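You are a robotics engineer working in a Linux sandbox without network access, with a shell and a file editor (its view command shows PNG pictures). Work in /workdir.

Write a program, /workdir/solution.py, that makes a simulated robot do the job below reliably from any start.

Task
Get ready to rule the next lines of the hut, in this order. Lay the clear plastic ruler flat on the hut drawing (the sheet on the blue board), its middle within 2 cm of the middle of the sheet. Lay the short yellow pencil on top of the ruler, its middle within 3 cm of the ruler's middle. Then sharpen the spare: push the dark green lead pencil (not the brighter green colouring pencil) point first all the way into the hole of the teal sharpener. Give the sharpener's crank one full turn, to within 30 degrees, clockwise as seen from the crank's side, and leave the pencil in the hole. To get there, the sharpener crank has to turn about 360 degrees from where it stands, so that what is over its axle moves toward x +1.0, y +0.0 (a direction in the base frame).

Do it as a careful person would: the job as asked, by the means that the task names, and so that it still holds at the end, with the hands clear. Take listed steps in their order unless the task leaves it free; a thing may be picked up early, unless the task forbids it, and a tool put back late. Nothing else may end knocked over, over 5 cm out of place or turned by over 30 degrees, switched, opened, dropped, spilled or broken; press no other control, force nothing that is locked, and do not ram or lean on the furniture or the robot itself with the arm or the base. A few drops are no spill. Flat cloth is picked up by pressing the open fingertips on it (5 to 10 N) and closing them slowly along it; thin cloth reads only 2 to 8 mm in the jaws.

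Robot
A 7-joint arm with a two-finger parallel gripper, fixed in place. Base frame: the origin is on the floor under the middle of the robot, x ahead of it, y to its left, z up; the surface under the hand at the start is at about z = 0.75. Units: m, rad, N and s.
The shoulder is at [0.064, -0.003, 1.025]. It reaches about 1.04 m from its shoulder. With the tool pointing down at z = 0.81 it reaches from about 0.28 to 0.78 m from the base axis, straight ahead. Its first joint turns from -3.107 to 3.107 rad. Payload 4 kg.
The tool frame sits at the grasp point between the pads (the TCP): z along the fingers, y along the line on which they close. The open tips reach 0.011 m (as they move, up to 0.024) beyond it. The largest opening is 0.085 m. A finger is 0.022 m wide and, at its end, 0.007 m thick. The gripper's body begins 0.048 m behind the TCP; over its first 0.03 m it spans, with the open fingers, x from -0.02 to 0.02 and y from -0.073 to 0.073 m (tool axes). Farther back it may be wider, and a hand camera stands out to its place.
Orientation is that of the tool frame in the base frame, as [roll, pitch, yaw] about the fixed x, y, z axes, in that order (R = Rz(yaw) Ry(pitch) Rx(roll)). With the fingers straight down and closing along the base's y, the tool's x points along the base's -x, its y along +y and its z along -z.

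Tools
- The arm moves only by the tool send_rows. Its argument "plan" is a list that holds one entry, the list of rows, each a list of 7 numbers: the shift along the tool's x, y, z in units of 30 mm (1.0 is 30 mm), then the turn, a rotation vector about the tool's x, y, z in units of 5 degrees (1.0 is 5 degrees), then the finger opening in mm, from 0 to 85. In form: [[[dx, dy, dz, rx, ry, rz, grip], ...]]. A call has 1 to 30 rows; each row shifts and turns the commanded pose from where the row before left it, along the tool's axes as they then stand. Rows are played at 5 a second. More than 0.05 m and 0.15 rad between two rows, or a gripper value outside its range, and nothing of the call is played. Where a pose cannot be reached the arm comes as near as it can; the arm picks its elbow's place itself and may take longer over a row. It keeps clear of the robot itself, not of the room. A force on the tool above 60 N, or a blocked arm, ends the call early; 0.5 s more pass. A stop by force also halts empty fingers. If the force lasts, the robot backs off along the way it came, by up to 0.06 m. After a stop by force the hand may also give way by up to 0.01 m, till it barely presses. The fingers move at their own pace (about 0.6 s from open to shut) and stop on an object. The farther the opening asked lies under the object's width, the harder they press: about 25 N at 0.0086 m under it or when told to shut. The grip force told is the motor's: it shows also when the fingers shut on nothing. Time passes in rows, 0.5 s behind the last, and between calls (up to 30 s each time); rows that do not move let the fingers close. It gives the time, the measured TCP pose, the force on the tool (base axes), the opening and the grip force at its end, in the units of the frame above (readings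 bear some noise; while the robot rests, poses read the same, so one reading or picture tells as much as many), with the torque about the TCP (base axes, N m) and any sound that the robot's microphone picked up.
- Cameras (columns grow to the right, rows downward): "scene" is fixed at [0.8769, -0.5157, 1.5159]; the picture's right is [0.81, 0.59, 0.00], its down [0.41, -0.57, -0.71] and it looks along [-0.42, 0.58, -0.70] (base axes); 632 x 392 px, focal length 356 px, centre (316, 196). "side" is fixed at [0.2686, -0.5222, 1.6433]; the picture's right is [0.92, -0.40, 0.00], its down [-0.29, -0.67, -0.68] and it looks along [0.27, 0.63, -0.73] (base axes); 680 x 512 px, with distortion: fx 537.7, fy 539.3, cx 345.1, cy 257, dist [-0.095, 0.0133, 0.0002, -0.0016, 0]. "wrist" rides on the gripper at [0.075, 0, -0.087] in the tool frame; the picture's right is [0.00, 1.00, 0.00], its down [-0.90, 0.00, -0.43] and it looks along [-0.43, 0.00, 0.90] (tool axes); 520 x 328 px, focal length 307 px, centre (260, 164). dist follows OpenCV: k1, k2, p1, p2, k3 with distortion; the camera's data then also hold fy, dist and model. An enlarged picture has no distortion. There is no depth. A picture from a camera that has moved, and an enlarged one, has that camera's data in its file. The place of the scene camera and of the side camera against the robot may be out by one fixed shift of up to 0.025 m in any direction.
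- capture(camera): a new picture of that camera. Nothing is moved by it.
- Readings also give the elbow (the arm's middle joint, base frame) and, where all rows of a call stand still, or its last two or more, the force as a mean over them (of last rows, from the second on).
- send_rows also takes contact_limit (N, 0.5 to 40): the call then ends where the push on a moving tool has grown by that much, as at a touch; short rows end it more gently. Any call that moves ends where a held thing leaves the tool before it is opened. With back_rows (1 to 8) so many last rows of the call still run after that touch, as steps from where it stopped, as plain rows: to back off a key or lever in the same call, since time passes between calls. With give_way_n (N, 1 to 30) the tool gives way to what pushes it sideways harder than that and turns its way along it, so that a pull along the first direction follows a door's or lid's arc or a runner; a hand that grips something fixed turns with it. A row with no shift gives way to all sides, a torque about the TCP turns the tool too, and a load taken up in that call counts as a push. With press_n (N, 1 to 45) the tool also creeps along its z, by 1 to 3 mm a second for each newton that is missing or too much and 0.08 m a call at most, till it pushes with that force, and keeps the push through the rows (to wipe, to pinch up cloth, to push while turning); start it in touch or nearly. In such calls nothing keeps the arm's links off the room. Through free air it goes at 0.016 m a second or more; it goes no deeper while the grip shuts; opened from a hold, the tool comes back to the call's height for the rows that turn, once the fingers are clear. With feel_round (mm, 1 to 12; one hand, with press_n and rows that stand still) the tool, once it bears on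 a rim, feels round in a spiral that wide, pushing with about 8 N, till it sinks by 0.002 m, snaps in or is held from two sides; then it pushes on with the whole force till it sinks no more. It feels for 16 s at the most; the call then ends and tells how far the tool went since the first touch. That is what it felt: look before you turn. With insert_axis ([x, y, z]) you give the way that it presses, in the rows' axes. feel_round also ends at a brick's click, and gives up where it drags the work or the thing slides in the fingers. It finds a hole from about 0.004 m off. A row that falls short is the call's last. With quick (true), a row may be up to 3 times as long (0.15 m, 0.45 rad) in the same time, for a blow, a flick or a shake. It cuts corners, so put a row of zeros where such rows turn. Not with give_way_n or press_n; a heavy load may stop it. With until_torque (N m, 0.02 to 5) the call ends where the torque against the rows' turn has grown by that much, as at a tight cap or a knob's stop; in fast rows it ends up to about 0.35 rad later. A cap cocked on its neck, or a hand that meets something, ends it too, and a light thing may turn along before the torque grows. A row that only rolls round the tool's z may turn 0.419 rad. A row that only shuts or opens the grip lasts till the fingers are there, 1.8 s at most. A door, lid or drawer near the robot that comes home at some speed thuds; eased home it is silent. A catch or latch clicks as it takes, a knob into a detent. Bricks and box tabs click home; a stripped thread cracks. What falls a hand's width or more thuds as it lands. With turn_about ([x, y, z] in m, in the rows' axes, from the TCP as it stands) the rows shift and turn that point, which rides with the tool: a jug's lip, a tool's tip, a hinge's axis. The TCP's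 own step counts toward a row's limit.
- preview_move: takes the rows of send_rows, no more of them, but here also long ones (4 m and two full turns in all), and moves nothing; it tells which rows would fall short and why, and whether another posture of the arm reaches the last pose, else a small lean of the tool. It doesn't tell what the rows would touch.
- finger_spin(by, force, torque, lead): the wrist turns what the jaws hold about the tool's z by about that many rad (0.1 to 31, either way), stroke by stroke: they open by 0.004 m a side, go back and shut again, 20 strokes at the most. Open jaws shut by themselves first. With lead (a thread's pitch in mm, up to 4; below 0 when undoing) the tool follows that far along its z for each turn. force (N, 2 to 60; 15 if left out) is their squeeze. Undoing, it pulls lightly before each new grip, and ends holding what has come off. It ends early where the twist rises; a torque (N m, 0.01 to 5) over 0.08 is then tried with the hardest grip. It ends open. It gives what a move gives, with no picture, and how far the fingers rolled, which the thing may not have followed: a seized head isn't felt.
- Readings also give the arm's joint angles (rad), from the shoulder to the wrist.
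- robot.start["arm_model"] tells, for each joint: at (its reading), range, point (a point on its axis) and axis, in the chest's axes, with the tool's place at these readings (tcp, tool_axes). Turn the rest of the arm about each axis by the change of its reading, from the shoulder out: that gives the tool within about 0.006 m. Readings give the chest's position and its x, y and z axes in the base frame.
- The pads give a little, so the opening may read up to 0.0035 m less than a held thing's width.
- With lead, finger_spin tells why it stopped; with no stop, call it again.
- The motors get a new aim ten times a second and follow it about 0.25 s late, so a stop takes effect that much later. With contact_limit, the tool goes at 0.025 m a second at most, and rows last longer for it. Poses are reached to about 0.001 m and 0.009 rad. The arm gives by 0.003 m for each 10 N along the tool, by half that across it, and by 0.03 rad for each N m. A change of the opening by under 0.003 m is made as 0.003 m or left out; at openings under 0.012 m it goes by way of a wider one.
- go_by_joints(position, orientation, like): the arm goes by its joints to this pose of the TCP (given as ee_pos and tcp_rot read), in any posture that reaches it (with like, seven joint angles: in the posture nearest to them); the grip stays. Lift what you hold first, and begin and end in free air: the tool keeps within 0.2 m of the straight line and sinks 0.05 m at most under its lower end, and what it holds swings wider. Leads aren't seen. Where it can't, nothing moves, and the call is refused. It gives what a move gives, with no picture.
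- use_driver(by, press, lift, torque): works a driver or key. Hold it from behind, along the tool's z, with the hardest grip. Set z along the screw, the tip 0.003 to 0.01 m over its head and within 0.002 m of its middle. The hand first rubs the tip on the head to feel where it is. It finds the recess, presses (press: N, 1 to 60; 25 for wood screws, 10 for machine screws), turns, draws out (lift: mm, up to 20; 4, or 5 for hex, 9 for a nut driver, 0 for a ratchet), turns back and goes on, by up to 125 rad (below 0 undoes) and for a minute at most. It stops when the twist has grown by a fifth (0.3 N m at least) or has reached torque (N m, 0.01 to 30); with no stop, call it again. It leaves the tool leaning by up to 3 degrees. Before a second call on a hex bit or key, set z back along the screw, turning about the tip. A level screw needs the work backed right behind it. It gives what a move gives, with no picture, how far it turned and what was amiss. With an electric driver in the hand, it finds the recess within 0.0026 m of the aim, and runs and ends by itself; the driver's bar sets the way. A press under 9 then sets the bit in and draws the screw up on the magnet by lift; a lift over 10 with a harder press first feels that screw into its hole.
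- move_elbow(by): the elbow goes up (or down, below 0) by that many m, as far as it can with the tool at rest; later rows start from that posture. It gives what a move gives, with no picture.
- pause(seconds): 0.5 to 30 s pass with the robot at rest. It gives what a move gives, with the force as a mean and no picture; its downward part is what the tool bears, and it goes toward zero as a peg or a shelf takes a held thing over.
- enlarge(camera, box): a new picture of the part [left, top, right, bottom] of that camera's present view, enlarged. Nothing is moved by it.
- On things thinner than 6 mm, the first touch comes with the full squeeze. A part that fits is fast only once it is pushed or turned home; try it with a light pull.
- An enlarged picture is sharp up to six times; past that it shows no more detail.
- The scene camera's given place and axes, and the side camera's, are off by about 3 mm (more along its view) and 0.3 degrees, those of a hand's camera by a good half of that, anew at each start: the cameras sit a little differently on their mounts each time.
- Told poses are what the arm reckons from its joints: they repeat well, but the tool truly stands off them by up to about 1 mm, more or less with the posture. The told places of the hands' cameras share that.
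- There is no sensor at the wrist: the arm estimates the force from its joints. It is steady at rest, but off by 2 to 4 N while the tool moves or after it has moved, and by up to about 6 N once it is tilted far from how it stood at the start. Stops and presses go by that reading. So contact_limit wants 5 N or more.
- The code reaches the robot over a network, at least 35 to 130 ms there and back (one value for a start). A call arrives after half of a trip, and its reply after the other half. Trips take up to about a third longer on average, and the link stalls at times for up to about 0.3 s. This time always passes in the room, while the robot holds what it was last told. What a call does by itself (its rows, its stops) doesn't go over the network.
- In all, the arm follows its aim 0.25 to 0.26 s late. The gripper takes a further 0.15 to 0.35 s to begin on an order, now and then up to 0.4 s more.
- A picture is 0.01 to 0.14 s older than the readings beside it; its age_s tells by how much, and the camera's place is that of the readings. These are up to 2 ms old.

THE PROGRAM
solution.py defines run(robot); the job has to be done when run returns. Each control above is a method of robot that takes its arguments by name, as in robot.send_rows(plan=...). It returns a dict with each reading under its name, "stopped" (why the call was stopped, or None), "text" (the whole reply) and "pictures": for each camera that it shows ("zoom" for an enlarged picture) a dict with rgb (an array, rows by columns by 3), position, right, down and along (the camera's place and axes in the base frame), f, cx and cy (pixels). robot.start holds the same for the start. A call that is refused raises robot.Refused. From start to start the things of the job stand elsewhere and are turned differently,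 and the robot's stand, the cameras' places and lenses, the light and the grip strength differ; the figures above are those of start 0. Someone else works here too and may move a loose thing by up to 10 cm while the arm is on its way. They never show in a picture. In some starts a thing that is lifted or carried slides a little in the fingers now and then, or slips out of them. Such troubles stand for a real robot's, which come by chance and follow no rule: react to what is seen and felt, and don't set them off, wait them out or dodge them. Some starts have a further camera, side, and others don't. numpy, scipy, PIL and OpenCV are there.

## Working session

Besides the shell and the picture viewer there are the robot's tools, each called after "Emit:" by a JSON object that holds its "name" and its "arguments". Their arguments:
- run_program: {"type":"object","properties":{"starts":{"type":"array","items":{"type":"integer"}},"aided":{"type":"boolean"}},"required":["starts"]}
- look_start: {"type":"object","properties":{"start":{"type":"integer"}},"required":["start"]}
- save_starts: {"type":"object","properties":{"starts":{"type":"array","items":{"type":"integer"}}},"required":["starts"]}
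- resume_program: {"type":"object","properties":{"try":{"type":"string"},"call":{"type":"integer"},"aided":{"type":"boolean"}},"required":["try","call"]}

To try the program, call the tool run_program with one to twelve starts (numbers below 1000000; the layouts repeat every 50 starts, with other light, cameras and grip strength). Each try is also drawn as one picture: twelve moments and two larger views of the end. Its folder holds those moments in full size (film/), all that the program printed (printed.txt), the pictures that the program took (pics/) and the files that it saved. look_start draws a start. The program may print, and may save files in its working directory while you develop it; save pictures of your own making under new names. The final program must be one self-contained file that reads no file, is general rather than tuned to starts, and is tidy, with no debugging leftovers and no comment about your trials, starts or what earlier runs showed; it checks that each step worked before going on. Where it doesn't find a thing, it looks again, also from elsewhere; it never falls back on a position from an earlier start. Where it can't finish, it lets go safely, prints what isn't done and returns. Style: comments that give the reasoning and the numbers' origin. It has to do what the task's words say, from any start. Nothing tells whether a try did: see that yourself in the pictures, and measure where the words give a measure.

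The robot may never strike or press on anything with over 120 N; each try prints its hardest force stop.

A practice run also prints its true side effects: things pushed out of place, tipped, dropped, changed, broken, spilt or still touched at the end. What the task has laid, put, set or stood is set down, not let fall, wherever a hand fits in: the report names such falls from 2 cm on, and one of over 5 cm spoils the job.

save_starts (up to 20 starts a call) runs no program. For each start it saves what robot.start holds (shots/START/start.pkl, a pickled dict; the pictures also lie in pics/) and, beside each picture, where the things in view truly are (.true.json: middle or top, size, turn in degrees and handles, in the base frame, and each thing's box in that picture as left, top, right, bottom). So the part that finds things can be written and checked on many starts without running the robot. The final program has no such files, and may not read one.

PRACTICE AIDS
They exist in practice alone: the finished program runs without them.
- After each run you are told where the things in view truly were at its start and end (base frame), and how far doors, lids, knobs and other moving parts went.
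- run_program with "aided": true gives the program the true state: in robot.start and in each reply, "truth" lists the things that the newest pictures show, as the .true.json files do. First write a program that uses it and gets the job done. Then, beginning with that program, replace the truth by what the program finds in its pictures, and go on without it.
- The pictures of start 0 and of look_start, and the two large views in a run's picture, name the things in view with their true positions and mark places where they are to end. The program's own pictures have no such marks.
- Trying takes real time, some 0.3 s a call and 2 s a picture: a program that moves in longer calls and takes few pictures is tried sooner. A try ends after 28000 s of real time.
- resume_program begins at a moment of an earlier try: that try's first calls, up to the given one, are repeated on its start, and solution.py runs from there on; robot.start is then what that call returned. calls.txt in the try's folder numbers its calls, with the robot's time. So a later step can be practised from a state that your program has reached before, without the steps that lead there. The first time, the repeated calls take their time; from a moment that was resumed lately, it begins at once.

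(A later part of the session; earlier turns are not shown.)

Emit:
{"name": "run_program", "arguments": {"starts": [168850,683169,740718,893491,816745,846104,116115,452259,315222,840185,547124,679833]}}

```text
start 168850: the program ran to its end; ended at 295 s after 184 calls; force stops 0; side effects: none; picture: runs/076_start168850/film.png
truly, at the start (base frame, m): clear ruler middle [0.433, 0.156, 0.751], turned 0.0 degrees; green writing pad top [0.66, 0.498, 0.763], turned -90.0 degrees; short yellow pencil middle [0.376, 0.661, 0.754], turned -90.0 degrees; green soft lead pencil middle [0.342, -0.043, 0.754], turned -87.0 degrees; hole of the pencil sharpener top [0.65, -0.196, 0.824], turned -90.0 degrees; sharpener crank middle [0.65, -0.247, 0.8], turned to 0.0 degrees (shut 0.0, open 360.0)
truly, at the end (base frame, m): clear ruler middle [0.652, 0.501, 0.764], turned 0.0 degrees; green writing pad top [0.66, 0.498, 0.763], turned -90.0 degrees; short yellow pencil middle [0.649, 0.5, 0.768], turned 178.0 degrees; green soft lead pencil middle [0.65, -0.121, 0.821], turned -90.0 degrees; hole of the pencil sharpener top [0.65, -0.196, 0.824], turned -90.0 degrees; sharpener crank middle [0.648, -0.247, 0.8], turned to 364.3 degrees (shut 0.0, open 360.0); long set square middle [0.599, -0.066, 0.751], turned -86.0 degrees; shavings drawer middle [0.65, -0.186, 0.768], slid to 0.0 (shut 0.0, open 0.05); even-sided set square middle [0.683, 0.064, 0.751], turned -86.0 degrees; green wax crayon middle [0.833, -0.086, 0.759], turned 0.0 degrees; red wax crayon middle [0.833, -0.04, 0.759], turned -2.0 degrees; yellow wax crayon middle [0.837, -0.063, 0.759], turned 2.0 degrees; blue wax crayon middle [0.837, -0.109, 0.759], turned -2.0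 degrees; brown wax crayon middle [0.833, -0.132, 0.759], turned 2.0 degrees; orange crayon tray middle [0.835, -0.1, 0.757], turned -90.0 degrees; pink wax crayon middle [0.837, -0.155, 0.759], turned 0.0 degrees
truly, parts that move: sharpener crank turns from 0 (shut) to 360 (open) degrees: 0 at the start, 0 to 364.3 on the way, 364.3 at the end; lamp shade turns from -50 (shut) to 50 (open) degrees: -0 at the start, -0 to -0 on the way, -0 at the end; shavings drawer slides from 0 (shut) to 50 (open) mm: 0 at the start, 0 to 0 on the way, 0 at the end; ink pad lid turns from 0 (shut) to 170 (open) degrees: 170 at the start, 170 to 170 on the way, 170 at the end
Done. The ruler lies 2 mm from the sheet's middle and the yellow pencil 4 mm from the ruler's; the green pencil is all the way in and the crank has turned 360 degrees.

start 683169: the program ran to its end; ended at 270 s after 153 calls; force stops 0; side effects: none; picture: runs/076_start683169/film.png
truly, at the start (base frame, m): clear ruler middle [0.259, 0.599, 0.751], turned 0.0 degrees; green writing pad top [0.61, 0.548, 0.763], turned -90.0 degrees; short yellow pencil middle [0.444, 0.464, 0.754], turned -90.0 degrees; green soft lead pencil middle [0.324, 0.07, 0.754], turned 76.0 degrees; hole of the pencil sharpener top [0.6, -0.146, 0.824], turned -90.0 degrees; sharpener crank middle [0.6, -0.197, 0.8], turned to 0.0 degrees (shut 0.0, open 360.0); shavings drawer middle [0.6, -0.136, 0.768], slid to 0.0 (shut 0.0, open 0.05); long set square middle [0.549, -0.016, 0.751], turned -86.0 degrees
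truly, at the end (base frame, m): clear ruler middle [0.606, 0.55, 0.764], turned 0.0 degrees; green writing pad top [0.61, 0.548, 0.763], turned -90.0 degrees; short yellow pencil middle [0.614, 0.55, 0.768], turned 1.0 degrees; green soft lead pencil middle [0.599, -0.071, 0.821], turned -89.0 degrees; hole of the pencil sharpener top [0.6, -0.146, 0.824], turned -90.0 degrees; sharpener crank middle [0.599, -0.197, 0.8], turned to 363.4 degrees (shut 0.0, open 360.0); long set square middle [0.549, -0.016, 0.751], turned -86.0 degrees; shavings drawer middle [0.6, -0.136, 0.768], slid to 0.0 (shut 0.0, open 0.05); even-sided set square middle [0.633, 0.115, 0.751], turned -86.0 degrees; green wax crayon middle [0.783, -0.036, 0.759], turned 0.0 degrees; red wax crayon middle [0.783, 0.01, 0.759], turned -2.0 degrees; brown wax crayon middle [0.783, -0.082, 0.759], turned 2.0 degrees; yellow wax crayon middle [0.787, -0.013, 0.759], turned 2.0 degrees; blue wax crayon middle [0.787, -0.059, 0.759], turned -2.0 degrees; orange crayon tray middle [0.785, -0.05, 0.757], turned -90.0 degrees; pink wax crayon middle [0.787, -0.105, 0.759], turned 0.0 degrees
truly, parts that move: sharpener crank turns from 0 (shut) to 360 (open) degrees: 0 at the start, 0 to 363.5 on the way, 363.4 at the end; shavings drawer slides from 0 (shut) to 50 (open) mm: 0 at the start, 0 to 0 on the way, 0 at the end; ink pad lid turns from 0 (shut) to 170 (open) degrees: 170 at the start, 170 to 170 on the way, 170 at the end; right table drawer slides from 0 (shut) to 320 (open) mm: 0 at the start, 0 to 0 on the way, 0 at the end; lamp shade turns from -50 (shut) to 50 (open) degrees: -0 at the start, -0 to -0 on the way, -0 at the end; left table drawer slides from 0 (shut) to 320 (open) mm: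 0 at the start, 0 to 0 on the way, 0 at the end
Done. The ruler lies 2 mm from the sheet's middle and the yellow pencil 1 mm from the ruler's; the green pencil is all the way in and the crank has turned 363 degrees.

start 740718: the program ran to its end; ended at 280 s after 156 calls; force stops 0; side effects: none; picture: runs/076_start740718/film.png
truly, at the start (base frame, m): clear ruler middle [0.39, 0.457, 0.751], turned 0.0 degrees; green writing pad top [0.61, 0.498, 0.763], turned -90.0 degrees; short yellow pencil middle [0.263, 0.656, 0.754], turned -90.0 degrees; green soft lead pencil middle [0.425, 0.17, 0.754], turned 19.0 degrees; hole of the pencil sharpener top [0.6, -0.196, 0.824], turned -90.0 degrees; sharpener crank middle [0.6, -0.247, 0.8], turned to 0.0 degrees (shut 0.0, open 360.0); white eraser middle [0.53, 0.245, 0.756], turned -65.0 degrees; protractor middle [0.636, 0.197, 0.751], turned -98.0 degrees; even-sided set square middle [0.633, 0.064, 0.751], turned -86.0 degrees; long set square middle [0.549, -0.066, 0.751], turned -86.0 degrees; lamp shade middle [0.634, 0.542, 1.272], turned to -0.0 degrees (shut -50.0, open 50.0)
truly, at the end (base frame, m): clear ruler middle [0.608, 0.502, 0.764], turned -1.0 degrees; green writing pad top [0.61, 0.498, 0.763], turned -90.0 degrees; short yellow pencil middle [0.599, 0.507, 0.768], turned -179.0 degrees; green soft lead pencil middle [0.599, -0.121, 0.821], turned -89.0 degrees; hole of the pencil sharpener top [0.6, -0.196, 0.824], turned -90.0 degrees; sharpener crank middle [0.599, -0.247, 0.8], turned to 362.6 degrees (shut 0.0, open 360.0); long set square middle [0.549, -0.066, 0.751], turned -86.0 degrees; shavings drawer middle [0.6, -0.186, 0.768], slid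 to 0.0 (shut 0.0, open 0.05); even-sided set square middle [0.633, 0.064, 0.751], turned -86.0 degrees; green wax crayon middle [0.783, -0.086, 0.759], turned 0.0 degrees; red wax crayon middle [0.783, -0.04, 0.759], turned -2.0 degrees; yellow wax crayon middle [0.787, -0.063, 0.759], turned 2.0 degrees; blue wax crayon middle [0.787, -0.109, 0.759], turned -2.0 degrees; brown wax crayon middle [0.783, -0.132, 0.759], turned 2.0 degrees; orange crayon tray middle [0.785, -0.1, 0.757], turned -90.0 degrees; pink wax crayon middle [0.787, -0.155, 0.759], turned 0.0 degrees
truly, parts that move: sharpener crank turns from 0 (shut) to 360 (open) degrees: 0 at the start, -1.3 to 362.6 on the way, 362.6 at the end; lamp shade turns from -50 (shut) to 50 (open) degrees: -0 at the start, -0 to -0 on the way, -0 at the end; shavings drawer slides from 0 (shut) to 50 (open) mm: 0 at the start, 0 to 0 on the way, 0 at the end; ink pad lid turns from 0 (shut) to 170 (open) degrees: 170 at the start, 170 to 170 on the way, 170 at the end
Done. The ruler lies 5 mm from the sheet's middle and the yellow pencil 4 mm from the ruler's; the green pencil is all the way in and the crank has turned 363 degrees.

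start 893491: the program ran to its end; ended at 278 s after 161 calls; force stops 0; side effects: none; picture: runs/076_start893491/film.png
truly, at the start (base frame, m): clear ruler middle [0.447, 0.573, 0.751], turned 0.0 degrees; green writing pad top [0.66, 0.648, 0.763], turned -90.0 degrees; short yellow pencil middle [0.472, 0.654, 0.754], turned -90.0 degrees; green soft lead pencil middle [0.385, 0.261, 0.754], turned -167.0 degrees; hole of the pencil sharpener top [0.65, -0.046, 0.824], turned -90.0 degrees; sharpener crank middle [0.65, -0.097, 0.8], turned to 0.0 degrees (shut 0.0, open 360.0)
truly, at the end (base frame, m): clear ruler middle [0.653, 0.648, 0.764], turned 47.0 degrees; green writing pad top [0.66, 0.648, 0.763], turned -90.0 degrees; short yellow pencil middle [0.649, 0.643, 0.768], turned -133.0 degrees; green soft lead pencil middle [0.65, 0.029, 0.821], turned -90.0 degrees; hole of the pencil sharpener top [0.65, -0.046, 0.824], turned -90.0 degrees; sharpener crank middle [0.65, -0.097, 0.8], turned to 360.5 degrees (shut 0.0, open 360.0); long set square middle [0.599, 0.084, 0.751], turned -86.0 degrees; shavings drawer middle [0.65, -0.036, 0.768], slid to 0.0 (shut 0.0, open 0.05); even-sided set square middle [0.683, 0.215, 0.751], turned -86.0 degrees; green wax crayon middle [0.833, 0.064, 0.759], turned 0.0 degrees; brown wax crayon middle [0.833, 0.018, 0.759], turned 2.0 degrees; blue wax crayon middle [0.837, 0.041, 0.759], turned -2.0 degrees; yellow wax crayon middle [0.837, 0.087, 0.759], turned 2.0 degrees; red wax crayon middle [0.833, 0.11, 0.759], turned -2.0 degrees; pink wax crayon middle [0.837, -0.005, 0.759], turned 0.0 degrees; orange crayon tray middle [0.835, 0.05, 0.757], turned -90.0 degrees
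truly, parts that move: sharpener crank turns from 0 (shut) to 360 (open) degrees: 0 at the start, -3.5 to 360.6 on the way, 360.5 at the end; right table drawer slides from 0 (shut) to 320 (open) mm: 0 at the start, 0 to 0 on the way, 0 at the end; shavings drawer slides from 0 (shut) to 50 (open) mm: 0 at the start, 0 to 0 on the way, 0 at the end; ink pad lid turns from 0 (shut) to 170 (open) degrees: 170 at the start, 170 to 170 on the way, 170 at the end; dial turns from 0 (shut) to 355 (open) degrees: 0 at the start, 0 to 0 on the way, 0 at the end; lamp shade turns from -50 (shut) to 50 (open) degrees: -0 at the start, -0 to -0 on the way, -0 at the end
Done. The ruler lies 3 mm from the sheet's middle and the yellow pencil 2 mm from the ruler's; the green pencil is all the way in and the crank has turned 360 degrees.

start 816745: the program ran to its end; ended at 258 s after 151 calls; force stops 0; side effects: none; picture: runs/076_start816745/film.png
truly, at the start (base frame, m): clear ruler middle [0.337, 0.278, 0.751], turned 0.0 degrees; green writing pad top [0.66, 0.548, 0.763], turned -90.0 degrees; short yellow pencil middle [0.527, 0.525, 0.754], turned -90.0 degrees; green soft lead pencil middle [0.466, 0.394, 0.754], turned -98.0 degrees; hole of the pencil sharpener top [0.65, -0.146, 0.824], turned -90.0 degrees; sharpener crank middle [0.65, -0.197, 0.8], turned to 0.0 degrees (shut 0.0, open 360.0); long set square middle [0.599, -0.016, 0.751], turned -86.0 degrees; shavings drawer middle [0.65, -0.136, 0.768], slid to 0.0 (shut 0.0, open 0.05); even-sided set square middle [0.683, 0.114, 0.751], turned -86.0 degrees
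truly, at the end (base frame, m): clear ruler middle [0.652, 0.55, 0.764], turned 0.0 degrees; green writing pad top [0.66, 0.548, 0.763], turned -90.0 degrees; short yellow pencil middle [0.647, 0.549, 0.768], turned -179.0 degrees; green soft lead pencil middle [0.65, -0.071, 0.821], turned -90.0 degrees; hole of the pencil sharpener top [0.65, -0.146, 0.824], turned -90.0 degrees; sharpener crank middle [0.649, -0.197, 0.8], turned to 361.4 degrees (shut 0.0, open 360.0); long set square middle [0.599, -0.016, 0.751], turned -86.0 degrees; shavings drawer middle [0.65, -0.136, 0.768], slid to 0.0 (shut 0.0, open 0.05); even-sided set square middle [0.683, 0.114, 0.751], turned -86.0 degrees; green wax crayon middle [0.833, -0.036, 0.759], turned 0.0 degrees; red wax crayon middle [0.833, 0.01, 0.759], turned -2.0 degrees; yellow wax crayon middle [0.837, -0.013, 0.759], turned 2.0 degrees; brown wax crayon middle [0.833, -0.082, 0.759], turned 2.0 degrees; blue wax crayon middle [0.837, -0.059, 0.759], turned -2.0 degrees; orange crayon tray middle [0.835, -0.05, 0.757], turned -90.0 degrees; pink wax crayon middle [0.837, -0.105, 0.759], turned 0.0 degrees
truly, parts that move: sharpener crank turns from 0 (shut) to 360 (open) degrees: 0 at the start, -1.5 to 361.5 on the way, 361.4 at the end; shavings drawer slides from 0 (shut) to 50 (open) mm: 0 at the start, 0 to 0 on the way, 0 at the end; ink pad lid turns from 0 (shut) to 170 (open) degrees: 170 at the start, 170 to 170 on the way, 170 at the end
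Done. The ruler lies 2 mm from the sheet's middle and the yellow pencil 2 mm from the ruler's; the green pencil is all the way in and the crank has turned 363 degrees.

start 846104: the program ran to its end; ended at 256 s after 149 calls; force stops 0; side effects: none; picture: runs/076_start846104/film.png
truly, at the start (base frame, m): clear ruler middle [0.455, 0.423, 0.751], turned 0.0 degrees; green writing pad top [0.66, 0.548, 0.763], turned -90.0 degrees; short yellow pencil middle [0.256, 0.421, 0.754], turned -90.0 degrees; green soft lead pencil middle [0.307, 0.106, 0.754], turned 2.0 degrees; hole of the pencil sharpener top [0.65, -0.146, 0.824], turned -90.0 degrees; sharpener crank middle [0.65, -0.197, 0.8], turned to 0.0 degrees (shut 0.0, open 360.0); white eraser middle [0.58, 0.295, 0.756], turned -65.0 degrees
truly, at the end (base frame, m): clear ruler middle [0.653, 0.552, 0.764], turned 1.0 degrees; green writing pad top [0.66, 0.548, 0.763], turned -90.0 degrees; short yellow pencil middle [0.65, 0.554, 0.768], turned 180.0 degrees; green soft lead pencil middle [0.65, -0.071, 0.821], turned -90.0 degrees; hole of the pencil sharpener top [0.65, -0.146, 0.824], turned -90.0 degrees; sharpener crank middle [0.648, -0.197, 0.8], turned to 363.7 degrees (shut 0.0, open 360.0); long set square middle [0.599, -0.016, 0.751], turned -86.0 degrees; shavings drawer middle [0.65, -0.136, 0.768], slid to 0.0 (shut 0.0, open 0.05); even-sided set square middle [0.683, 0.114, 0.751], turned -86.0 degrees; green wax crayon middle [0.833, -0.036, 0.759], turned 0.0 degrees; red wax crayon middle [0.833, 0.01, 0.759], turned -2.0 degrees; yellow wax crayon middle [0.837, -0.013, 0.759], turned 2.0 degrees; brown wax crayon middle [0.833, -0.082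, 0.759], turned 2.0 degrees; blue wax crayon middle [0.837, -0.059, 0.759], turned -2.0 degrees; orange crayon tray middle [0.835, -0.05, 0.757], turned -90.0 degrees; pink wax crayon middle [0.837, -0.105, 0.759], turned 0.0 degrees
truly, parts that move: sharpener crank turns from 0 (shut) to 360 (open) degrees: 0 at the start, 0 to 363.7 on the way, 363.7 at the end; shavings drawer slides from 0 (shut) to 50 (open) mm: 0 at the start, 0 to 0 on the way, 0 at the end; ink pad lid turns from 0 (shut) to 170 (open) degrees: 170 at the start, 170 to 170 on the way, 170 at the end; lamp shade turns from -50 (shut) to 50 (open) degrees: -0 at the start, -0 to -0 on the way, -0 at the end
Done. The ruler lies 3 mm from the sheet's middle and the yellow pencil 5 mm from the ruler's; the green pencil is all the way in and the crank has turned 363 degrees.

start 116115: the program ran to its end; ended at 273 s after 153 calls; force stops 0; side effects: none; picture: runs/076_start116115/film.png
truly, at the start (base frame, m): clear ruler middle [0.423, 0.378, 0.751], turned 0.0 degrees; green writing pad top [0.66, 0.498, 0.763], turned -90.0 degrees; short yellow pencil middle [0.27, 0.628, 0.754], turned -90.0 degrees; green soft lead pencil middle [0.481, 0.091, 0.754], turned -114.0 degrees; hole of the pencil sharpener top [0.65, -0.196, 0.824], turned -90.0 degrees; sharpener crank middle [0.65, -0.247, 0.8], turned to 0.0 degrees (shut 0.0, open 360.0); long set square middle [0.599, -0.066, 0.751], turned -86.0 degrees; even-sided set square middle [0.683, 0.064, 0.751], turned -86.0 degrees; shavings drawer middle [0.65, -0.186, 0.768], slid to 0.0 (shut 0.0, open 0.05); white eraser middle [0.58, 0.245, 0.756], turned -65.0 degrees
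truly, at the end (base frame, m): clear ruler middle [0.654, 0.502, 0.764], turned 0.0 degrees; green writing pad top [0.66, 0.497, 0.763], turned -90.0 degrees; short yellow pencil middle [0.651, 0.503, 0.768], turned -179.0 degrees; green soft lead pencil middle [0.65, -0.121, 0.822], turned -91.0 degrees; hole of the pencil sharpener top [0.65, -0.196, 0.824], turned -90.0 degrees; sharpener crank middle [0.651, -0.247, 0.8], turned to 357.3 degrees (shut 0.0, open 360.0); long set square middle [0.599, -0.066, 0.751], turned -86.0 degrees; shavings drawer middle [0.65, -0.186, 0.768], slid to 0.0 (shut 0.0, open 0.05); even-sided set square middle [0.683, 0.064, 0.751], turned -86.0 degrees; green wax crayon middle [0.833, -0.086, 0.759], turned 0.0 degrees; red wax crayon middle [0.833, -0.04, 0.759], turned -2.0 degrees; yellow wax crayon middle [0.837, -0.063, 0.759], turned 2.0 degrees; blue wax crayon middle [0.837, -0.109, 0.759], turned -2.0 degrees; brown wax crayon middle [0.833, -0.132, 0.759], turned 2.0 degrees; orange crayon tray middle [0.835, -0.1, 0.757], turned -90.0 degrees; pink wax crayon middle [0.837, -0.155, 0.759], turned 0.0 degrees
truly, parts that move: sharpener crank turns from 0 (shut) to 360 (open) degrees: 0 at the start, -3.5 to 357.3 on the way, 357.3 at the end; shavings drawer slides from 0 (shut) to 50 (open) mm: 0 at the start, 0 to 0 on the way, 0 at the end; lamp shade turns from -50 (shut) to 50 (open) degrees: -0 at the start, -0 to -0 on the way, -0 at the end; ink pad lid turns from 0 (shut) to 170 (open) degrees: 170 at the start, 170 to 170 on the way, 170 at the end; watercolour box lid turns from 0 (shut) to 115 (open) degrees: 115 at the start, 115 to 115 on the way, 115 at the end
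Done. The ruler lies 2 mm from the sheet's middle and the yellow pencil 4 mm from the ruler's; the green pencil is all the way in and the crank has turned 357 degrees.

start 452259: the program ran to its end; ended at 218 s after 133 calls; force stops 0; side effects: none; picture: runs/076_start452259/film.png
truly, at the start (base frame, m): clear ruler middle [0.52, 0.061, 0.751], turned -45.0 degrees; green writing pad top [0.924, -0.008, 0.763], turned -135.0 degrees; short yellow pencil middle [0.718, 0.214, 0.754], turned -135.0 degrees; green soft lead pencil middle [0.442, -0.209, 0.754], turned -126.0 degrees; hole of the pencil sharpener top [0.427, -0.492, 0.824], turned -135.0 degrees; sharpener crank middle [0.391, -0.528, 0.8], turned to 0.0 degrees (shut 0.0, open 360.0)
truly, at the end (base frame, m): clear ruler middle [0.925, -0.004, 0.764], turned 0.0 degrees; green writing pad top [0.924, -0.008, 0.763], turned -135.0 degrees; short yellow pencil middle [0.918, -0.006, 0.768], turned -180.0 degrees; green soft lead pencil middle [0.48, -0.439, 0.821], turned -135.0 degrees; hole of the pencil sharpener top [0.427, -0.492, 0.824], turned -135.0 degrees; sharpener crank middle [0.39, -0.526, 0.8], turned to 365.6 degrees (shut 0.0, open 360.0); long set square middle [0.483, -0.364, 0.751], turned -131.0 degrees; shavings drawer middle [0.434, -0.485, 0.768], slid to 0.0 (shut 0.0, open 0.05); even-sided set square middle [0.635, -0.331, 0.751], turned -131.0 degrees; green wax crayon middle [0.634, -0.544, 0.759], turned -45.0 degrees; brown wax crayon middle [0.602, -0.576, 0.759], turned -43.0 degrees; blue wax crayon middle [0.621, -0.563, 0.759], turned -47.0 degrees; red wax crayon middle [0.667, -0.511, 0.759], turned -47.0 degrees; yellow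 wax crayon middle [0.653, -0.53, 0.759], turned -43.0 degrees; orange crayon tray middle [0.626, -0.555, 0.757], turned -135.0 degrees; pink wax crayon middle [0.588, -0.595, 0.759], turned -45.0 degrees
truly, parts that move: sharpener crank turns from 0 (shut) to 360 (open) degrees: 0 at the start, 0 to 365.6 on the way, 365.6 at the end; right table drawer slides from 0 (shut) to 320 (open) mm: 0 at the start, 0 to 0 on the way, 0 at the end; shavings drawer slides from 0 (shut) to 50 (open) mm: 0 at the start, 0 to 0 on the way, 0 at the end; lamp shade turns from -50 (shut) to 50 (open) degrees: -0 at the start, -0 to -0 on the way, -0 at the end; ink pad lid turns from 0 (shut) to 170 (open) degrees: 170 at the start, 170 to 170 on the way, 170 at the end
Done. The ruler lies 3 mm from the sheet's middle and the yellow pencil 2 mm from the ruler's; the green pencil is all the way in and the crank has turned 363 degrees.

start 315222: the program ran to its end; ended at 274 s after 159 calls; force stops 0; side effects: none; picture: runs/076_start315222/film.png
truly, at the start (base frame, m): clear ruler middle [0.413, 0.25, 0.751], turned 0.0 degrees; green writing pad top [0.61, 0.498, 0.763], turned -90.0 degrees; short yellow pencil middle [0.225, 0.5, 0.754], turned -90.0 degrees; green soft lead pencil middle [0.402, -0.148, 0.754], turned 49.0 degrees; hole of the pencil sharpener top [0.6, -0.196, 0.824], turned -90.0 degrees; sharpener crank middle [0.6, -0.247, 0.8], turned to 0.0 degrees (shut 0.0, open 360.0); white eraser middle [0.53, 0.245, 0.756], turned -65.0 degrees
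truly, at the end (base frame, m): clear ruler middle [0.607, 0.501, 0.764], turned 0.0 degrees; green writing pad top [0.61, 0.498, 0.763], turned -90.0 degrees; short yellow pencil middle [0.612, 0.502, 0.768], turned -1.0 degrees; green soft lead pencil middle [0.601, -0.121, 0.821], turned -91.0 degrees; hole of the pencil sharpener top [0.6, -0.196, 0.824], turned -90.0 degrees; sharpener crank middle [0.598, -0.247, 0.8], turned to 365.0 degrees (shut 0.0, open 360.0); long set square middle [0.549, -0.066, 0.751], turned -86.0 degrees; shavings drawer middle [0.6, -0.186, 0.768], slid to 0.0 (shut 0.0, open 0.05); even-sided set square middle [0.633, 0.064, 0.751], turned -86.0 degrees; green wax crayon middle [0.783, -0.086, 0.759], turned 0.0 degrees; red wax crayon middle [0.783, -0.04, 0.759], turned -2.0 degrees; yellow wax crayon middle [0.787, -0.063, 0.759], turned 2.0 degrees; blue wax crayon middle [0.787, -0.109, 0.759], turned -2.0 degrees; brown wax crayon middle [0.783, -0.132, 0.759], turned 2.0 degrees; orange crayon tray middle [0.785, -0.1, 0.757], turned -90.0 degrees; pink wax crayon middle [0.787, -0.155, 0.759], turned 0.0 degrees
truly, parts that move: sharpener crank turns from 0 (shut) to 360 (open) degrees: 0 at the start, -2 to 365 on the way, 365 at the end; lamp shade turns from -50 (shut) to 50 (open) degrees: -0 at the start, -0 to -0 on the way, -0 at the end; shavings drawer slides from 0 (shut) to 50 (open) mm: 0 at the start, 0 to 0 on the way, 0 at the end; ink pad lid turns from 0 (shut) to 170 (open) degrees: 170 at the start, 170 to 170 on the way, 170 at the end
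Done. The ruler lies 3 mm from the sheet's middle and the yellow pencil 3 mm from the ruler's; the green pencil is all the way in and the crank has turned 366 degrees.

start 840185: the program ran to its end; ended at 235 s after 131 calls; force stops 0; side effects: none; picture: runs/076_start840185/film.png
truly, at the start (base frame, m): clear ruler middle [0.356, 0.226, 0.751], turned 0.0 degrees; green writing pad top [0.61, 0.498, 0.763], turned -90.0 degrees; short yellow pencil middle [0.463, 0.472, 0.754], turned -90.0 degrees; green soft lead pencil middle [0.492, 0.111, 0.754], turned 68.0 degrees; hole of the pencil sharpener top [0.6, -0.196, 0.824], turned -90.0 degrees; sharpener crank middle [0.6, -0.247, 0.8], turned to 0.0 degrees (shut 0.0, open 360.0)
truly, at the end (base frame, m): clear ruler middle [0.602, 0.501, 0.764], turned -1.0 degrees; green writing pad top [0.61, 0.498, 0.763], turned -90.0 degrees; short yellow pencil middle [0.612, 0.503, 0.768], turned 0.0 degrees; green soft lead pencil middle [0.6, -0.121, 0.821], turned -90.0 degrees; hole of the pencil sharpener top [0.6, -0.196, 0.824], turned -90.0 degrees; sharpener crank middle [0.598, -0.247, 0.8], turned to 363.8 degrees (shut 0.0, open 360.0); long set square middle [0.549, -0.066, 0.751], turned -86.0 degrees; shavings drawer middle [0.6, -0.186, 0.768], slid to 0.0 (shut 0.0, open 0.05); even-sided set square middle [0.633, 0.064, 0.751], turned -86.0 degrees; green wax crayon middle [0.783, -0.086, 0.759], turned 0.0 degrees; red wax crayon middle [0.783, -0.04, 0.759], turned -2.0 degrees; yellow wax crayon middle [0.787, -0.063, 0.759], turned 2.0 degrees; blue wax crayon middle [0.787, -0.109, 0.759], turned -2.0 degrees; brown wax crayon middle [0.783, -0.132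, 0.759], turned 2.0 degrees; orange crayon tray middle [0.785, -0.1, 0.757], turned -90.0 degrees; pink wax crayon middle [0.787, -0.155, 0.759], turned 0.0 degrees
truly, parts that move: sharpener crank turns from 0 (shut) to 360 (open) degrees: 0 at the start, 0 to 363.8 on the way, 363.8 at the end; lamp shade turns from -50 (shut) to 50 (open) degrees: -0 at the start, -0 to -0 on the way, -0 at the end; shavings drawer slides from 0 (shut) to 50 (open) mm: 0 at the start, 0 to 0 on the way, 0 at the end; ink pad lid turns from 0 (shut) to 170 (open) degrees: 170 at the start, 170 to 170 on the way, 170 at the end
Done. The ruler lies 3 mm from the sheet's middle and the yellow pencil 2 mm from the ruler's; the green pencil is all the way in and the crank has turned 363 degrees.

start 547124: the program ran to its end; ended at 317 s after 188 calls; force stops 0; side effects: none; picture: runs/076_start547124/film.png
truly, at the start (base frame, m): clear ruler middle [0.445, 0.334, 0.751], turned 0.0 degrees; green writing pad top [0.66, 0.648, 0.763], turned -90.0 degrees; short yellow pencil middle [0.354, 0.644, 0.754], turned -90.0 degrees; green soft lead pencil middle [0.283, 0.321, 0.754], turned 121.0 degrees; hole of the pencil sharpener top [0.65, -0.046, 0.824], turned -90.0 degrees; sharpener crank middle [0.65, -0.097, 0.8], turned to 0.0 degrees (shut 0.0, open 360.0)
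truly, at the end (base frame, m): clear ruler middle [0.655, 0.65, 0.764], turned 47.0 degrees; green writing pad top [0.66, 0.648, 0.763], turned -90.0 degrees; short yellow pencil middle [0.653, 0.647, 0.768], turned -133.0 degrees; green soft lead pencil middle [0.65, 0.029, 0.821], turned -90.0 degrees; hole of the pencil sharpener top [0.65, -0.046, 0.824], turned -90.0 degrees; sharpener crank middle [0.649, -0.097, 0.8], turned to 362.3 degrees (shut 0.0, open 360.0); long set square middle [0.599, 0.084, 0.751], turned -86.0 degrees; shavings drawer middle [0.65, -0.036, 0.768], slid to 0.0 (shut 0.0, open 0.05); even-sided set square middle [0.683, 0.214, 0.751], turned -86.0 degrees; green wax crayon middle [0.833, 0.064, 0.759], turned 0.0 degrees; brown wax crayon middle [0.833, 0.018, 0.759], turned 2.0 degrees; blue wax crayon middle [0.837, 0.041, 0.759], turned -2.0 degrees; red wax crayon middle [0.833, 0.11, 0.759], turned -2.0 degrees; yellow wax crayon middle [0.837, 0.087, 0.759], turned 2.0 degrees; orange crayon tray middle [0.835, 0.05, 0.757], turned -90.0 degrees; pink wax crayon middle [0.837, -0.005, 0.759], turned 0.0 degrees
truly, parts that move: sharpener crank turns from 0 (shut) to 360 (open) degrees: 0 at the start, 0 to 362.3 on the way, 362.3 at the end; shavings drawer slides from 0 (shut) to 50 (open) mm: 0 at the start, 0 to 0 on the way, 0 at the end; ink pad lid turns from 0 (shut) to 170 (open) degrees: 170 at the start, 170 to 170 on the way, 170 at the end; lamp shade turns from -50 (shut) to 50 (open) degrees: -0 at the start, -0 to -0 on the way, -0 at the end
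Done. The ruler lies 1 mm from the sheet's middle and the yellow pencil 6 mm from the ruler's; the green pencil is all the way in and the crank has turned 360 degrees.

start 679833: the program ran to its end; ended at 295 s after 178 calls; force stops 0; side effects: none; picture: runs/076_start679833/film.png
truly, at the start (base frame, m): clear ruler middle [0.369, 0.166, 0.751], turned 0.0 degrees; green writing pad top [0.61, 0.448, 0.763], turned -90.0 degrees; short yellow pencil middle [0.249, 0.494, 0.754], turned -90.0 degrees; green soft lead pencil middle [0.335, -0.169, 0.754], turned 155.0 degrees; hole of the pencil sharpener top [0.6, -0.246, 0.824], turned -90.0 degrees; sharpener crank middle [0.6, -0.297, 0.8], turned to 0.0 degrees (shut 0.0, open 360.0); white eraser middle [0.53, 0.195, 0.756], turned -65.0 degrees; protractor middle [0.636, 0.147, 0.751], turned -98.0 degrees; even-sided set square middle [0.633, 0.014, 0.751], turned -86.0 degrees; long set square middle [0.549, -0.116, 0.751], turned -86.0 degrees
truly, at the end (base frame, m): clear ruler middle [0.604, 0.451, 0.764], turned 0.0 degrees; green writing pad top [0.61, 0.448, 0.763], turned -90.0 degrees; short yellow pencil middle [0.602, 0.453, 0.768], turned 179.0 degrees; green soft lead pencil middle [0.601, -0.171, 0.821], turned -91.0 degrees; hole of the pencil sharpener top [0.6, -0.246, 0.824], turned -90.0 degrees; sharpener crank middle [0.599, -0.297, 0.8], turned to 361.9 degrees (shut 0.0, open 360.0); long set square middle [0.549, -0.116, 0.751], turned -86.0 degrees; shavings drawer middle [0.6, -0.236, 0.768], slid to 0.0 (shut 0.0, open 0.05); even-sided set square middle [0.633, 0.014, 0.751], turned -86.0 degrees; green wax crayon middle [0.783,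 -0.136, 0.759], turned 0.0 degrees; red wax crayon middle [0.783, -0.09, 0.759], turned -2.0 degrees; yellow wax crayon middle [0.787, -0.113, 0.759], turned 2.0 degrees; blue wax crayon middle [0.787, -0.159, 0.759], turned -2.0 degrees; brown wax crayon middle [0.783, -0.182, 0.759], turned 2.0 degrees; orange crayon tray middle [0.785, -0.15, 0.757], turned -90.0 degrees; pink wax crayon middle [0.787, -0.205, 0.759], turned 0.0 degrees
truly, parts that move: sharpener crank turns from 0 (shut) to 360 (open) degrees: 0 at the start, -1.5 to 361.9 on the way, 361.9 at the end; right table drawer slides from 0 (shut) to 320 (open) mm: 0 at the start, 0 to 0 on the way, 0 at the end; shavings drawer slides from 0 (shut) to 50 (open) mm: 0 at the start, 0 to 0 on the way, 0 at the end
Done. The ruler lies 1 mm from the sheet's middle and the yellow pencil 6 mm from the ruler's; the green pencil is all the way in and the crank has turned 360 degrees.
```

View /workdir/runs/076_start547124/film.png

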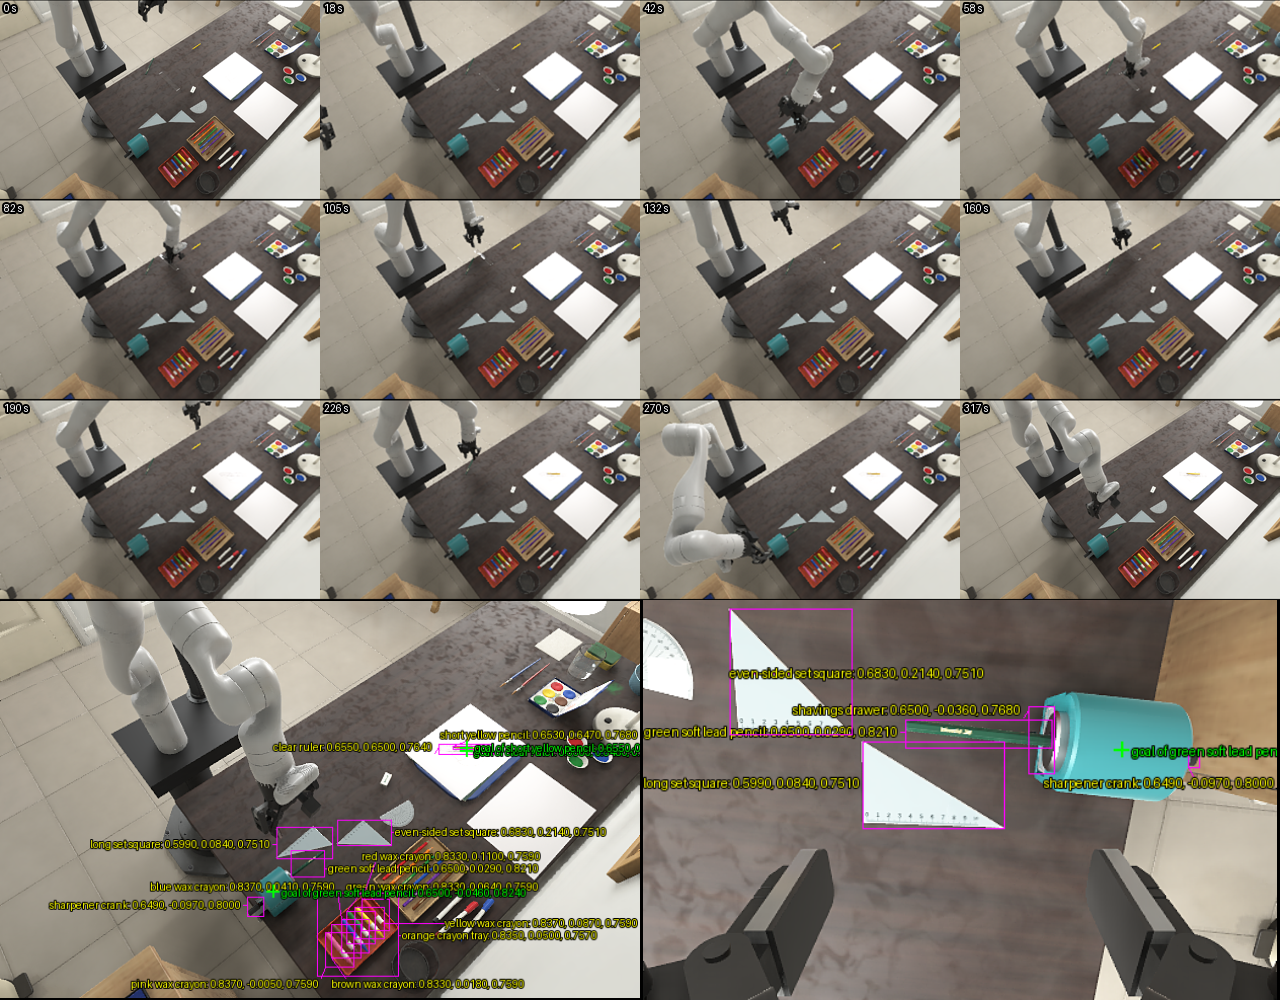

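View /workdir/runs/076_start168850/film.png

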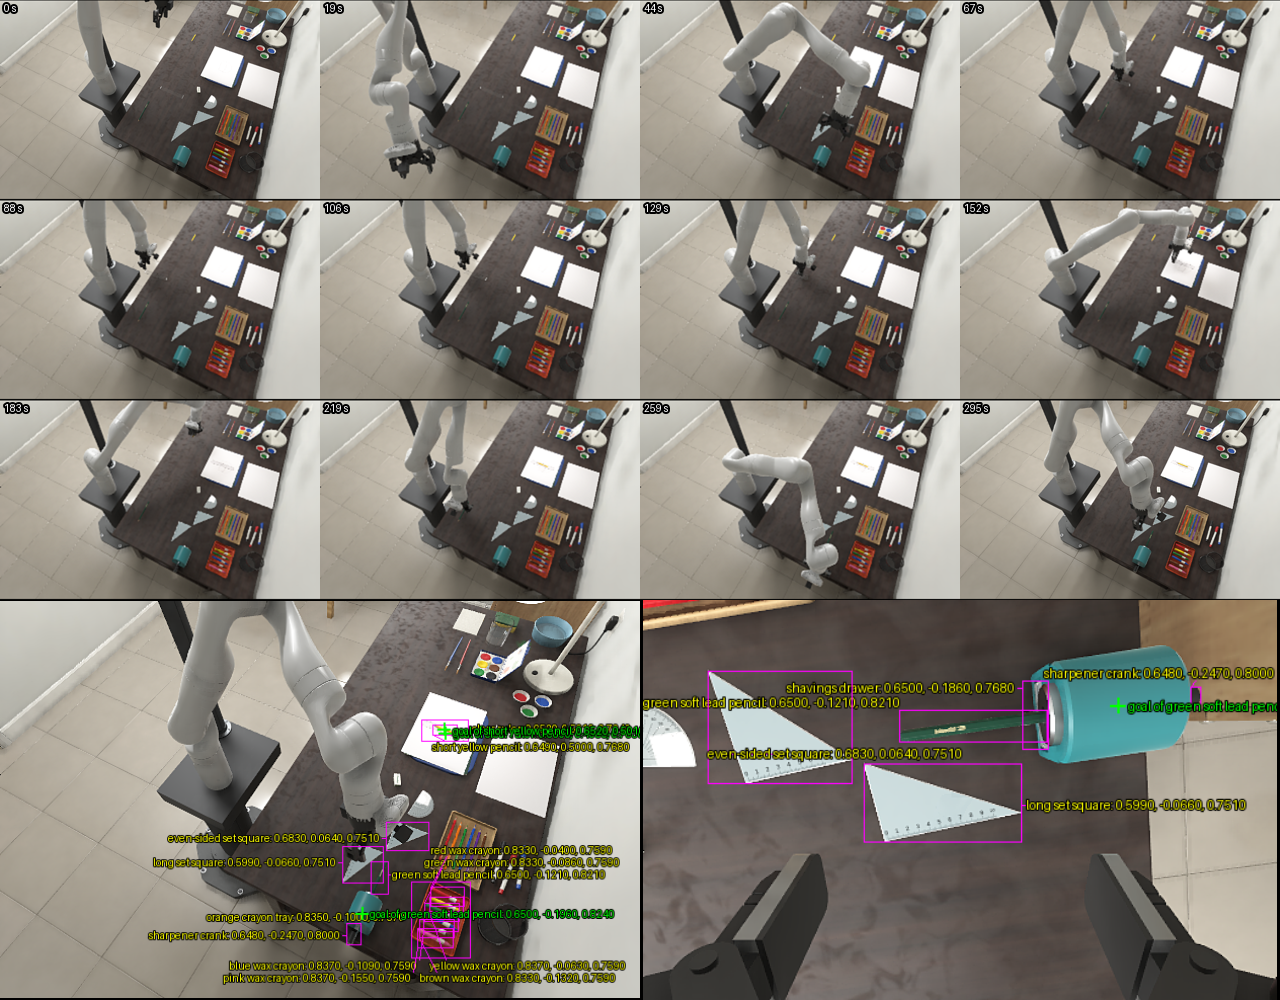

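```bash
cd /workdir && cat dev/seq.py; for d in runs/076_*; do echo == $d; cat $d/printed.txt | head -20; done
```

```text
import glob,json,sys,re
for r in sys.argv[1:]:
    calls=[l.split()[-1] for l in open(r+'/calls.txt') if re.match(r'\d+ ',l)]
    js=sorted(glob.glob(r+'/pics/*zoom*.json')); out=[]; k=0; n=0
    for c in calls:
        if c=='enlarge':
            d=json.load(open(js[k])); k+=1; z=d['position'][2]
            if k>15: out.append(f"{n}{'_' if z<0.96 else '^'}")
            n=0
        else: n+=1
    print(r[9:].ljust(12),' '.join(out))
== runs/076_start116115
Done. The ruler lies 2 mm from the sheet's middle and the yellow pencil 4 mm from the ruler's; the green pencil is all the way in and the crank has turned 357 degrees.
== runs/076_start168850
Done. The ruler lies 2 mm from the sheet's middle and the yellow pencil 4 mm from the ruler's; the green pencil is all the way in and the crank has turned 360 degrees.
== runs/076_start315222
Done. The ruler lies 3 mm from the sheet's middle and the yellow pencil 3 mm from the ruler's; the green pencil is all the way in and the crank has turned 366 degrees.
== runs/076_start452259
Done. The ruler lies 3 mm from the sheet's middle and the yellow pencil 2 mm from the ruler's; the green pencil is all the way in and the crank has turned 363 degrees.
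== runs/076_start547124
Done. The ruler lies 1 mm from the sheet's middle and the yellow pencil 6 mm from the ruler's; the green pencil is all the way in and the crank has turned 360 degrees.
== runs/076_start679833
Done. The ruler lies 1 mm from the sheet's middle and the yellow pencil 6 mm from the ruler's; the green pencil is all the way in and the crank has turned 360 degrees.
== runs/076_start683169
Done. The ruler lies 2 mm from the sheet's middle and the yellow pencil 1 mm from the ruler's; the green pencil is all the way in and the crank has turned 363 degrees.
== runs/076_start740718
Done. The ruler lies 5 mm from the sheet's middle and the yellow pencil 4 mm from the ruler's; the green pencil is all the way in and the crank has turned 363 degrees.
== runs/076_start816745
Done. The ruler lies 2 mm from the sheet's middle and the yellow pencil 2 mm from the ruler's; the green pencil is all the way in and the crank has turned 363 degrees.
== runs/076_start840185
Done. The ruler lies 3 mm from the sheet's middle and the yellow pencil 2 mm from the ruler's; the green pencil is all the way in and the crank has turned 363 degrees.
== runs/076_start846104
Done. The ruler lies 3 mm from the sheet's middle and the yellow pencil 5 mm from the ruler's; the green pencil is all the way in and the crank has turned 363 degrees.
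== runs/076_start893491
Done. The ruler lies 3 mm from the sheet's middle and the yellow pencil 2 mm from the ruler's; the green pencil is all the way in and the crank has turned 360 degrees.
```

```bash
cd /workdir && python3 dev/seq.py runs/076_*; ls runs/076_start547124; head -5 runs/076_start547124/calls.txt; cat solution.py | sed -n 1,140p
```

```text
start116115  1^ 2_ 5^ 2_ 5^ 4_ 13^ 1^ 1^ 3_ 7_ 7^ 1^ 1^ 2_ 11_ 6^ 1^ 12^ 9^ 1^ 1^ 1^ 1^
start168850  1^ 2_ 5^ 2_ 5^ 2_ 8^ 1^ 2_ 4^ 1^ 1^ 2_ 6^ 3_ 13^ 1^ 1^ 4_ 7_ 8^ 1^ 1^ 5_ 10_ 6^ 1^ 14^ 1^ 1^ 1^ 1^
start315222  1^ 2_ 4^ 1^ 2_ 5^ 2_ 5^ 2_ 15^ 1^ 1^ 2_ 6_ 7^ 1^ 1^ 1^ 1^ 2_ 12_ 6^ 1^ 15^ 1^ 1^ 1^ 1^
start452259  1^ 2_ 5^ 3_ 12^ 1^ 1^ 3_ 6_ 7^ 1^ 1^ 2_ 11_ 6^ 1^ 14^ 1^ 1^ 1^ 1^
start547124  1^ 1^ 2_ 5^ 2_ 5^ 2_ 5^ 2_ 7^ 1^ 2_ 4^ 1^ 1^ 2_ 5^ 3_ 14^ 1^ 1^ 2_ 6_ 6^ 1^ 1^ 3_ 11_ 6^ 1^ 14^ 1^ 1^ 1^ 1^
start679833  1^ 2_ 5^ 2_ 4^ 1^ 2_ 5^ 2_ 9^ 1^ 2_ 5^ 2_ 13^ 1^ 1^ 2_ 6_ 9^ 1^ 1^ 2_ 10_ 6^ 1^ 16^ 1^ 1^ 1^ 1^
start683169  1^ 2_ 4^ 1^ 7^ 2_ 5^ 2_ 15^ 1^ 1^ 2_ 6_ 6^ 1^ 1^ 2_ 12_ 7^ 1^ 14^ 1^ 1^ 1^ 1^
start740718  1^ 2_ 4^ 1^ 2_ 5^ 2_ 5^ 2_ 12^ 1^ 1^ 4_ 9_ 6^ 1^ 1^ 2_ 12_ 6^ 1^ 14^ 2^ 1^ 1^ 1^
start816745  1^ 2^ 2_ 5^ 2_ 12^ 1^ 1^ 2_ 12^ 2_ 6_ 6^ 1^ 1^ 2_ 12_ 6^ 1^ 14^ 1^ 1^ 1^ 1^
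start840185  1^ 2_ 5^ 2_ 12^ 1^ 1^ 2_ 6_ 6^ 1^ 1^ 2_ 12_ 6^ 1^ 14^ 1^ 1^ 1^ 1^
start846104  1^ 2_ 4^ 1^ 2_ 5^ 2_ 5^ 3_ 14^ 1^ 1^ 2_ 6_ 6^ 1^ 1^ 2_ 8_ 6^ 1^ 14^ 1^ 1^ 1^ 1^
start893491  1^ 1^ 2_ 5^ 2_ 5^ 3_ 7^ 1^ 3_ 12^ 1^ 1^ 3_ 6_ 8^ 1^ 1^ 2_ 13_ 6^ 1^ 14^ 1^ 1^ 1^ 1^
calls.txt
film
film.png
pics
printed.txt
solution.py
1 7.0 s go_by_joints
2 8.5 s send_rows
3 8.6 s enlarge
4 10.6 s send_rows
5 10.7 s enlarge
"""Lay the ruler on the drawing and the yellow pencil on it, then sharpen the green pencil.

Everything is found with the wrist camera. Each step is a loop of looking, acting and looking
again, so a thing that was moved or has slipped is simply found and taken anew.
Lengths are in metres and angles in radians, in the base frame unless said otherwise.
"""
from collections import namedtuple
from itertools import combinations, product

import cv2
import numpy as np
from numpy import radians
from numpy.linalg import norm
from scipy.optimize import least_squares
from scipy.spatial.transform import Rotation

UP = np.array([0.0, 0.0, 1.0])

# Heights and sizes of the things, measured in pictures and by touch. The last millimetres of
# every approach are crept, and a touch ends them.
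DESK_Z = 0.75
SHEET_Z = DESK_Z + 0.013  # board, pad and paper
SHEET_HALF = np.array([0.297, 0.210]) / 2  # A4
RULER_HALF = np.array([0.156, 0.028]) / 2
RULER_THICK = 0.002
PENCIL_RADIUS = 0.0035  # hexagonal, 7 mm over the flats
GREEN_LENGTH = 0.150
GREEN_PAINT = 0.134  # the rest is the bare point
YELLOW_PAINT = 0.078  # with the pale base of its point
HOLE_Z = DESK_Z + 0.074
HOLE_DEPTH = 0.049  # from the metal disc on the sharpener's front
CRANK_RADIUS = 0.035
CRANK_ARM_BACK = 0.092  # behind that disc
HANDLE_BACK = 0.112  # where the fingers take the handle, clear of the crank's arm
HANDLE_WIDTH = 0.0137

# The arm, from its description and its arm_model.
SHOULDER = np.array([0.06, 0.0, 1.025])
UPPER_ARM, FOREARM, WRIST_TO_TCP = 0.4208, 0.3143, 0.3095
PAD_HALF = 0.011  # half a finger's width
OPEN = 0.085
CAMERA = np.array([0.075, 0.0, -0.087])  # in tool axes
WHOLE_FRAME = (0, 0, 520, 328)
ABOVE_FINGERS = (92, 0, 428, 212)  # the part of the frame that open fingers leave free
ABOVE_FINGERS_SLANT = radians(-15)  # its middle ray, against the fingers' direction

# The tool's pose. heading: where the camera's side points; tilt: fingers leaning that way.
Pose = namedtuple("Pose", "at heading tilt")
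# A thing as seen. doubt is at most 1 where it was seen whole and looks as it should.
Sighting = namedtuple("Sighting", "middle heading doubt")


class Trouble(Exception):
    """A step cannot go on as planned."""


# ---------------------------------------------------------------------------- geometry

def along(angle):
    return np.array([np.cos(angle), np.sin(angle), 0.0])


def axes(heading):
    """Rows: ahead, to the left, up."""
    return np.array([along(heading), along(heading + np.pi / 2), UP])


def bearing(vector):
    return np.arctan2(vector[1], vector[0])


def wrap(angle, period=2 * np.pi):
    return (angle + period / 2) % period - period / 2


def at_height(point, z):
    return np.array([point[0], point[1], z])


def apart(a, b):
    """Distance as seen from above."""
    return norm((a - b)[:2])


def offset_from(thing, points):
    """Points in a thing's own level axes: along it and across it."""
    return ((points - thing.middle) @ axes(thing.heading).T)[..., :2]


def covers(thing, half, points):
    return np.all(np.abs(offset_from(thing, points)) < half, axis=-1)


def tip_length(opening):
    """How far the fingertips reach beyond the TCP: they swing forward as they close."""
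    return np.interp(opening, [0.008, 0.028, 0.04, 0.06, OPEN],
                     [0.024, 0.0233, 0.0219, 0.0186, 0.0107])


def attitude(heading, tilt):
    """The tool's axes as columns."""
    cos, sin = np.cos(tilt), np.sin(tilt)
    return axes(heading).T @ np.array([[cos, 0, sin], [0, -1, 0], [sin, 0, -cos]])


def raised(pose, by):
    return pose._replace(at=pose.at + by * UP)


def shoulder_to_wrist(pose):
    return pose.at - WRIST_TO_TCP * attitude(pose.heading, pose.tilt)[:, 2] - SHOULDER


def plain_posture(pose):
    """Turn, shoulder, elbow, wrist bend and roll that reach a pose with the elbow upward."""
    wrist = shoulder_to_wrist(pose)
    span = np.clip(norm(wrist), 0.2, UPPER_ARM + FOREARM - 1e-6)
    elbow = np.arccos((span**2 - UPPER_ARM**2 - FOREARM**2) / (2 * UPPER_ARM * FOREARM))
    shoulder = (np.arctan2(norm(wrist[:2]), wrist[2])
                - np.arctan2(FOREARM * np.sin(elbow), UPPER_ARM + FOREARM * np.cos(elbow)))
    turn = bearing(wrist)
    forearm = np.sin(shoulder + elbow) * along(turn) + np.cos(shoulder + elbow) * UP
    bend = np.arccos(forearm @ attitude(pose.heading, pose.tilt)[:, 2])
    return turn, shoulder, elbow, bend, wrap(pose.heading - turn)


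def in_reach(*poses):
    """Whether the joints stay a little inside their ranges (elbow 0.04 to 2.53, bend 2.04,
    roll 3.05) and the upper arm leans forward: upright, it leaves the elbow free to swing."""
    for pose in poses:
        _, shoulder, elbow, bend, roll = plain_posture(pose)
        if not (shoulder > 0.08 and 0.36 < elbow < 2.48 and bend < 1.95 and abs(roll) < 2.85):
            return False
    return True


def tips_at(point, heading, tilt, opening):
    """The pose with the fingertips' middle over a point and their lowest edge at its height."""
    fingers = attitude(heading, tilt)[:, 2]
    return Pose(point - tip_length(opening) * fingers + PAD_HALF * abs(np.sin(tilt)) * UP,
```

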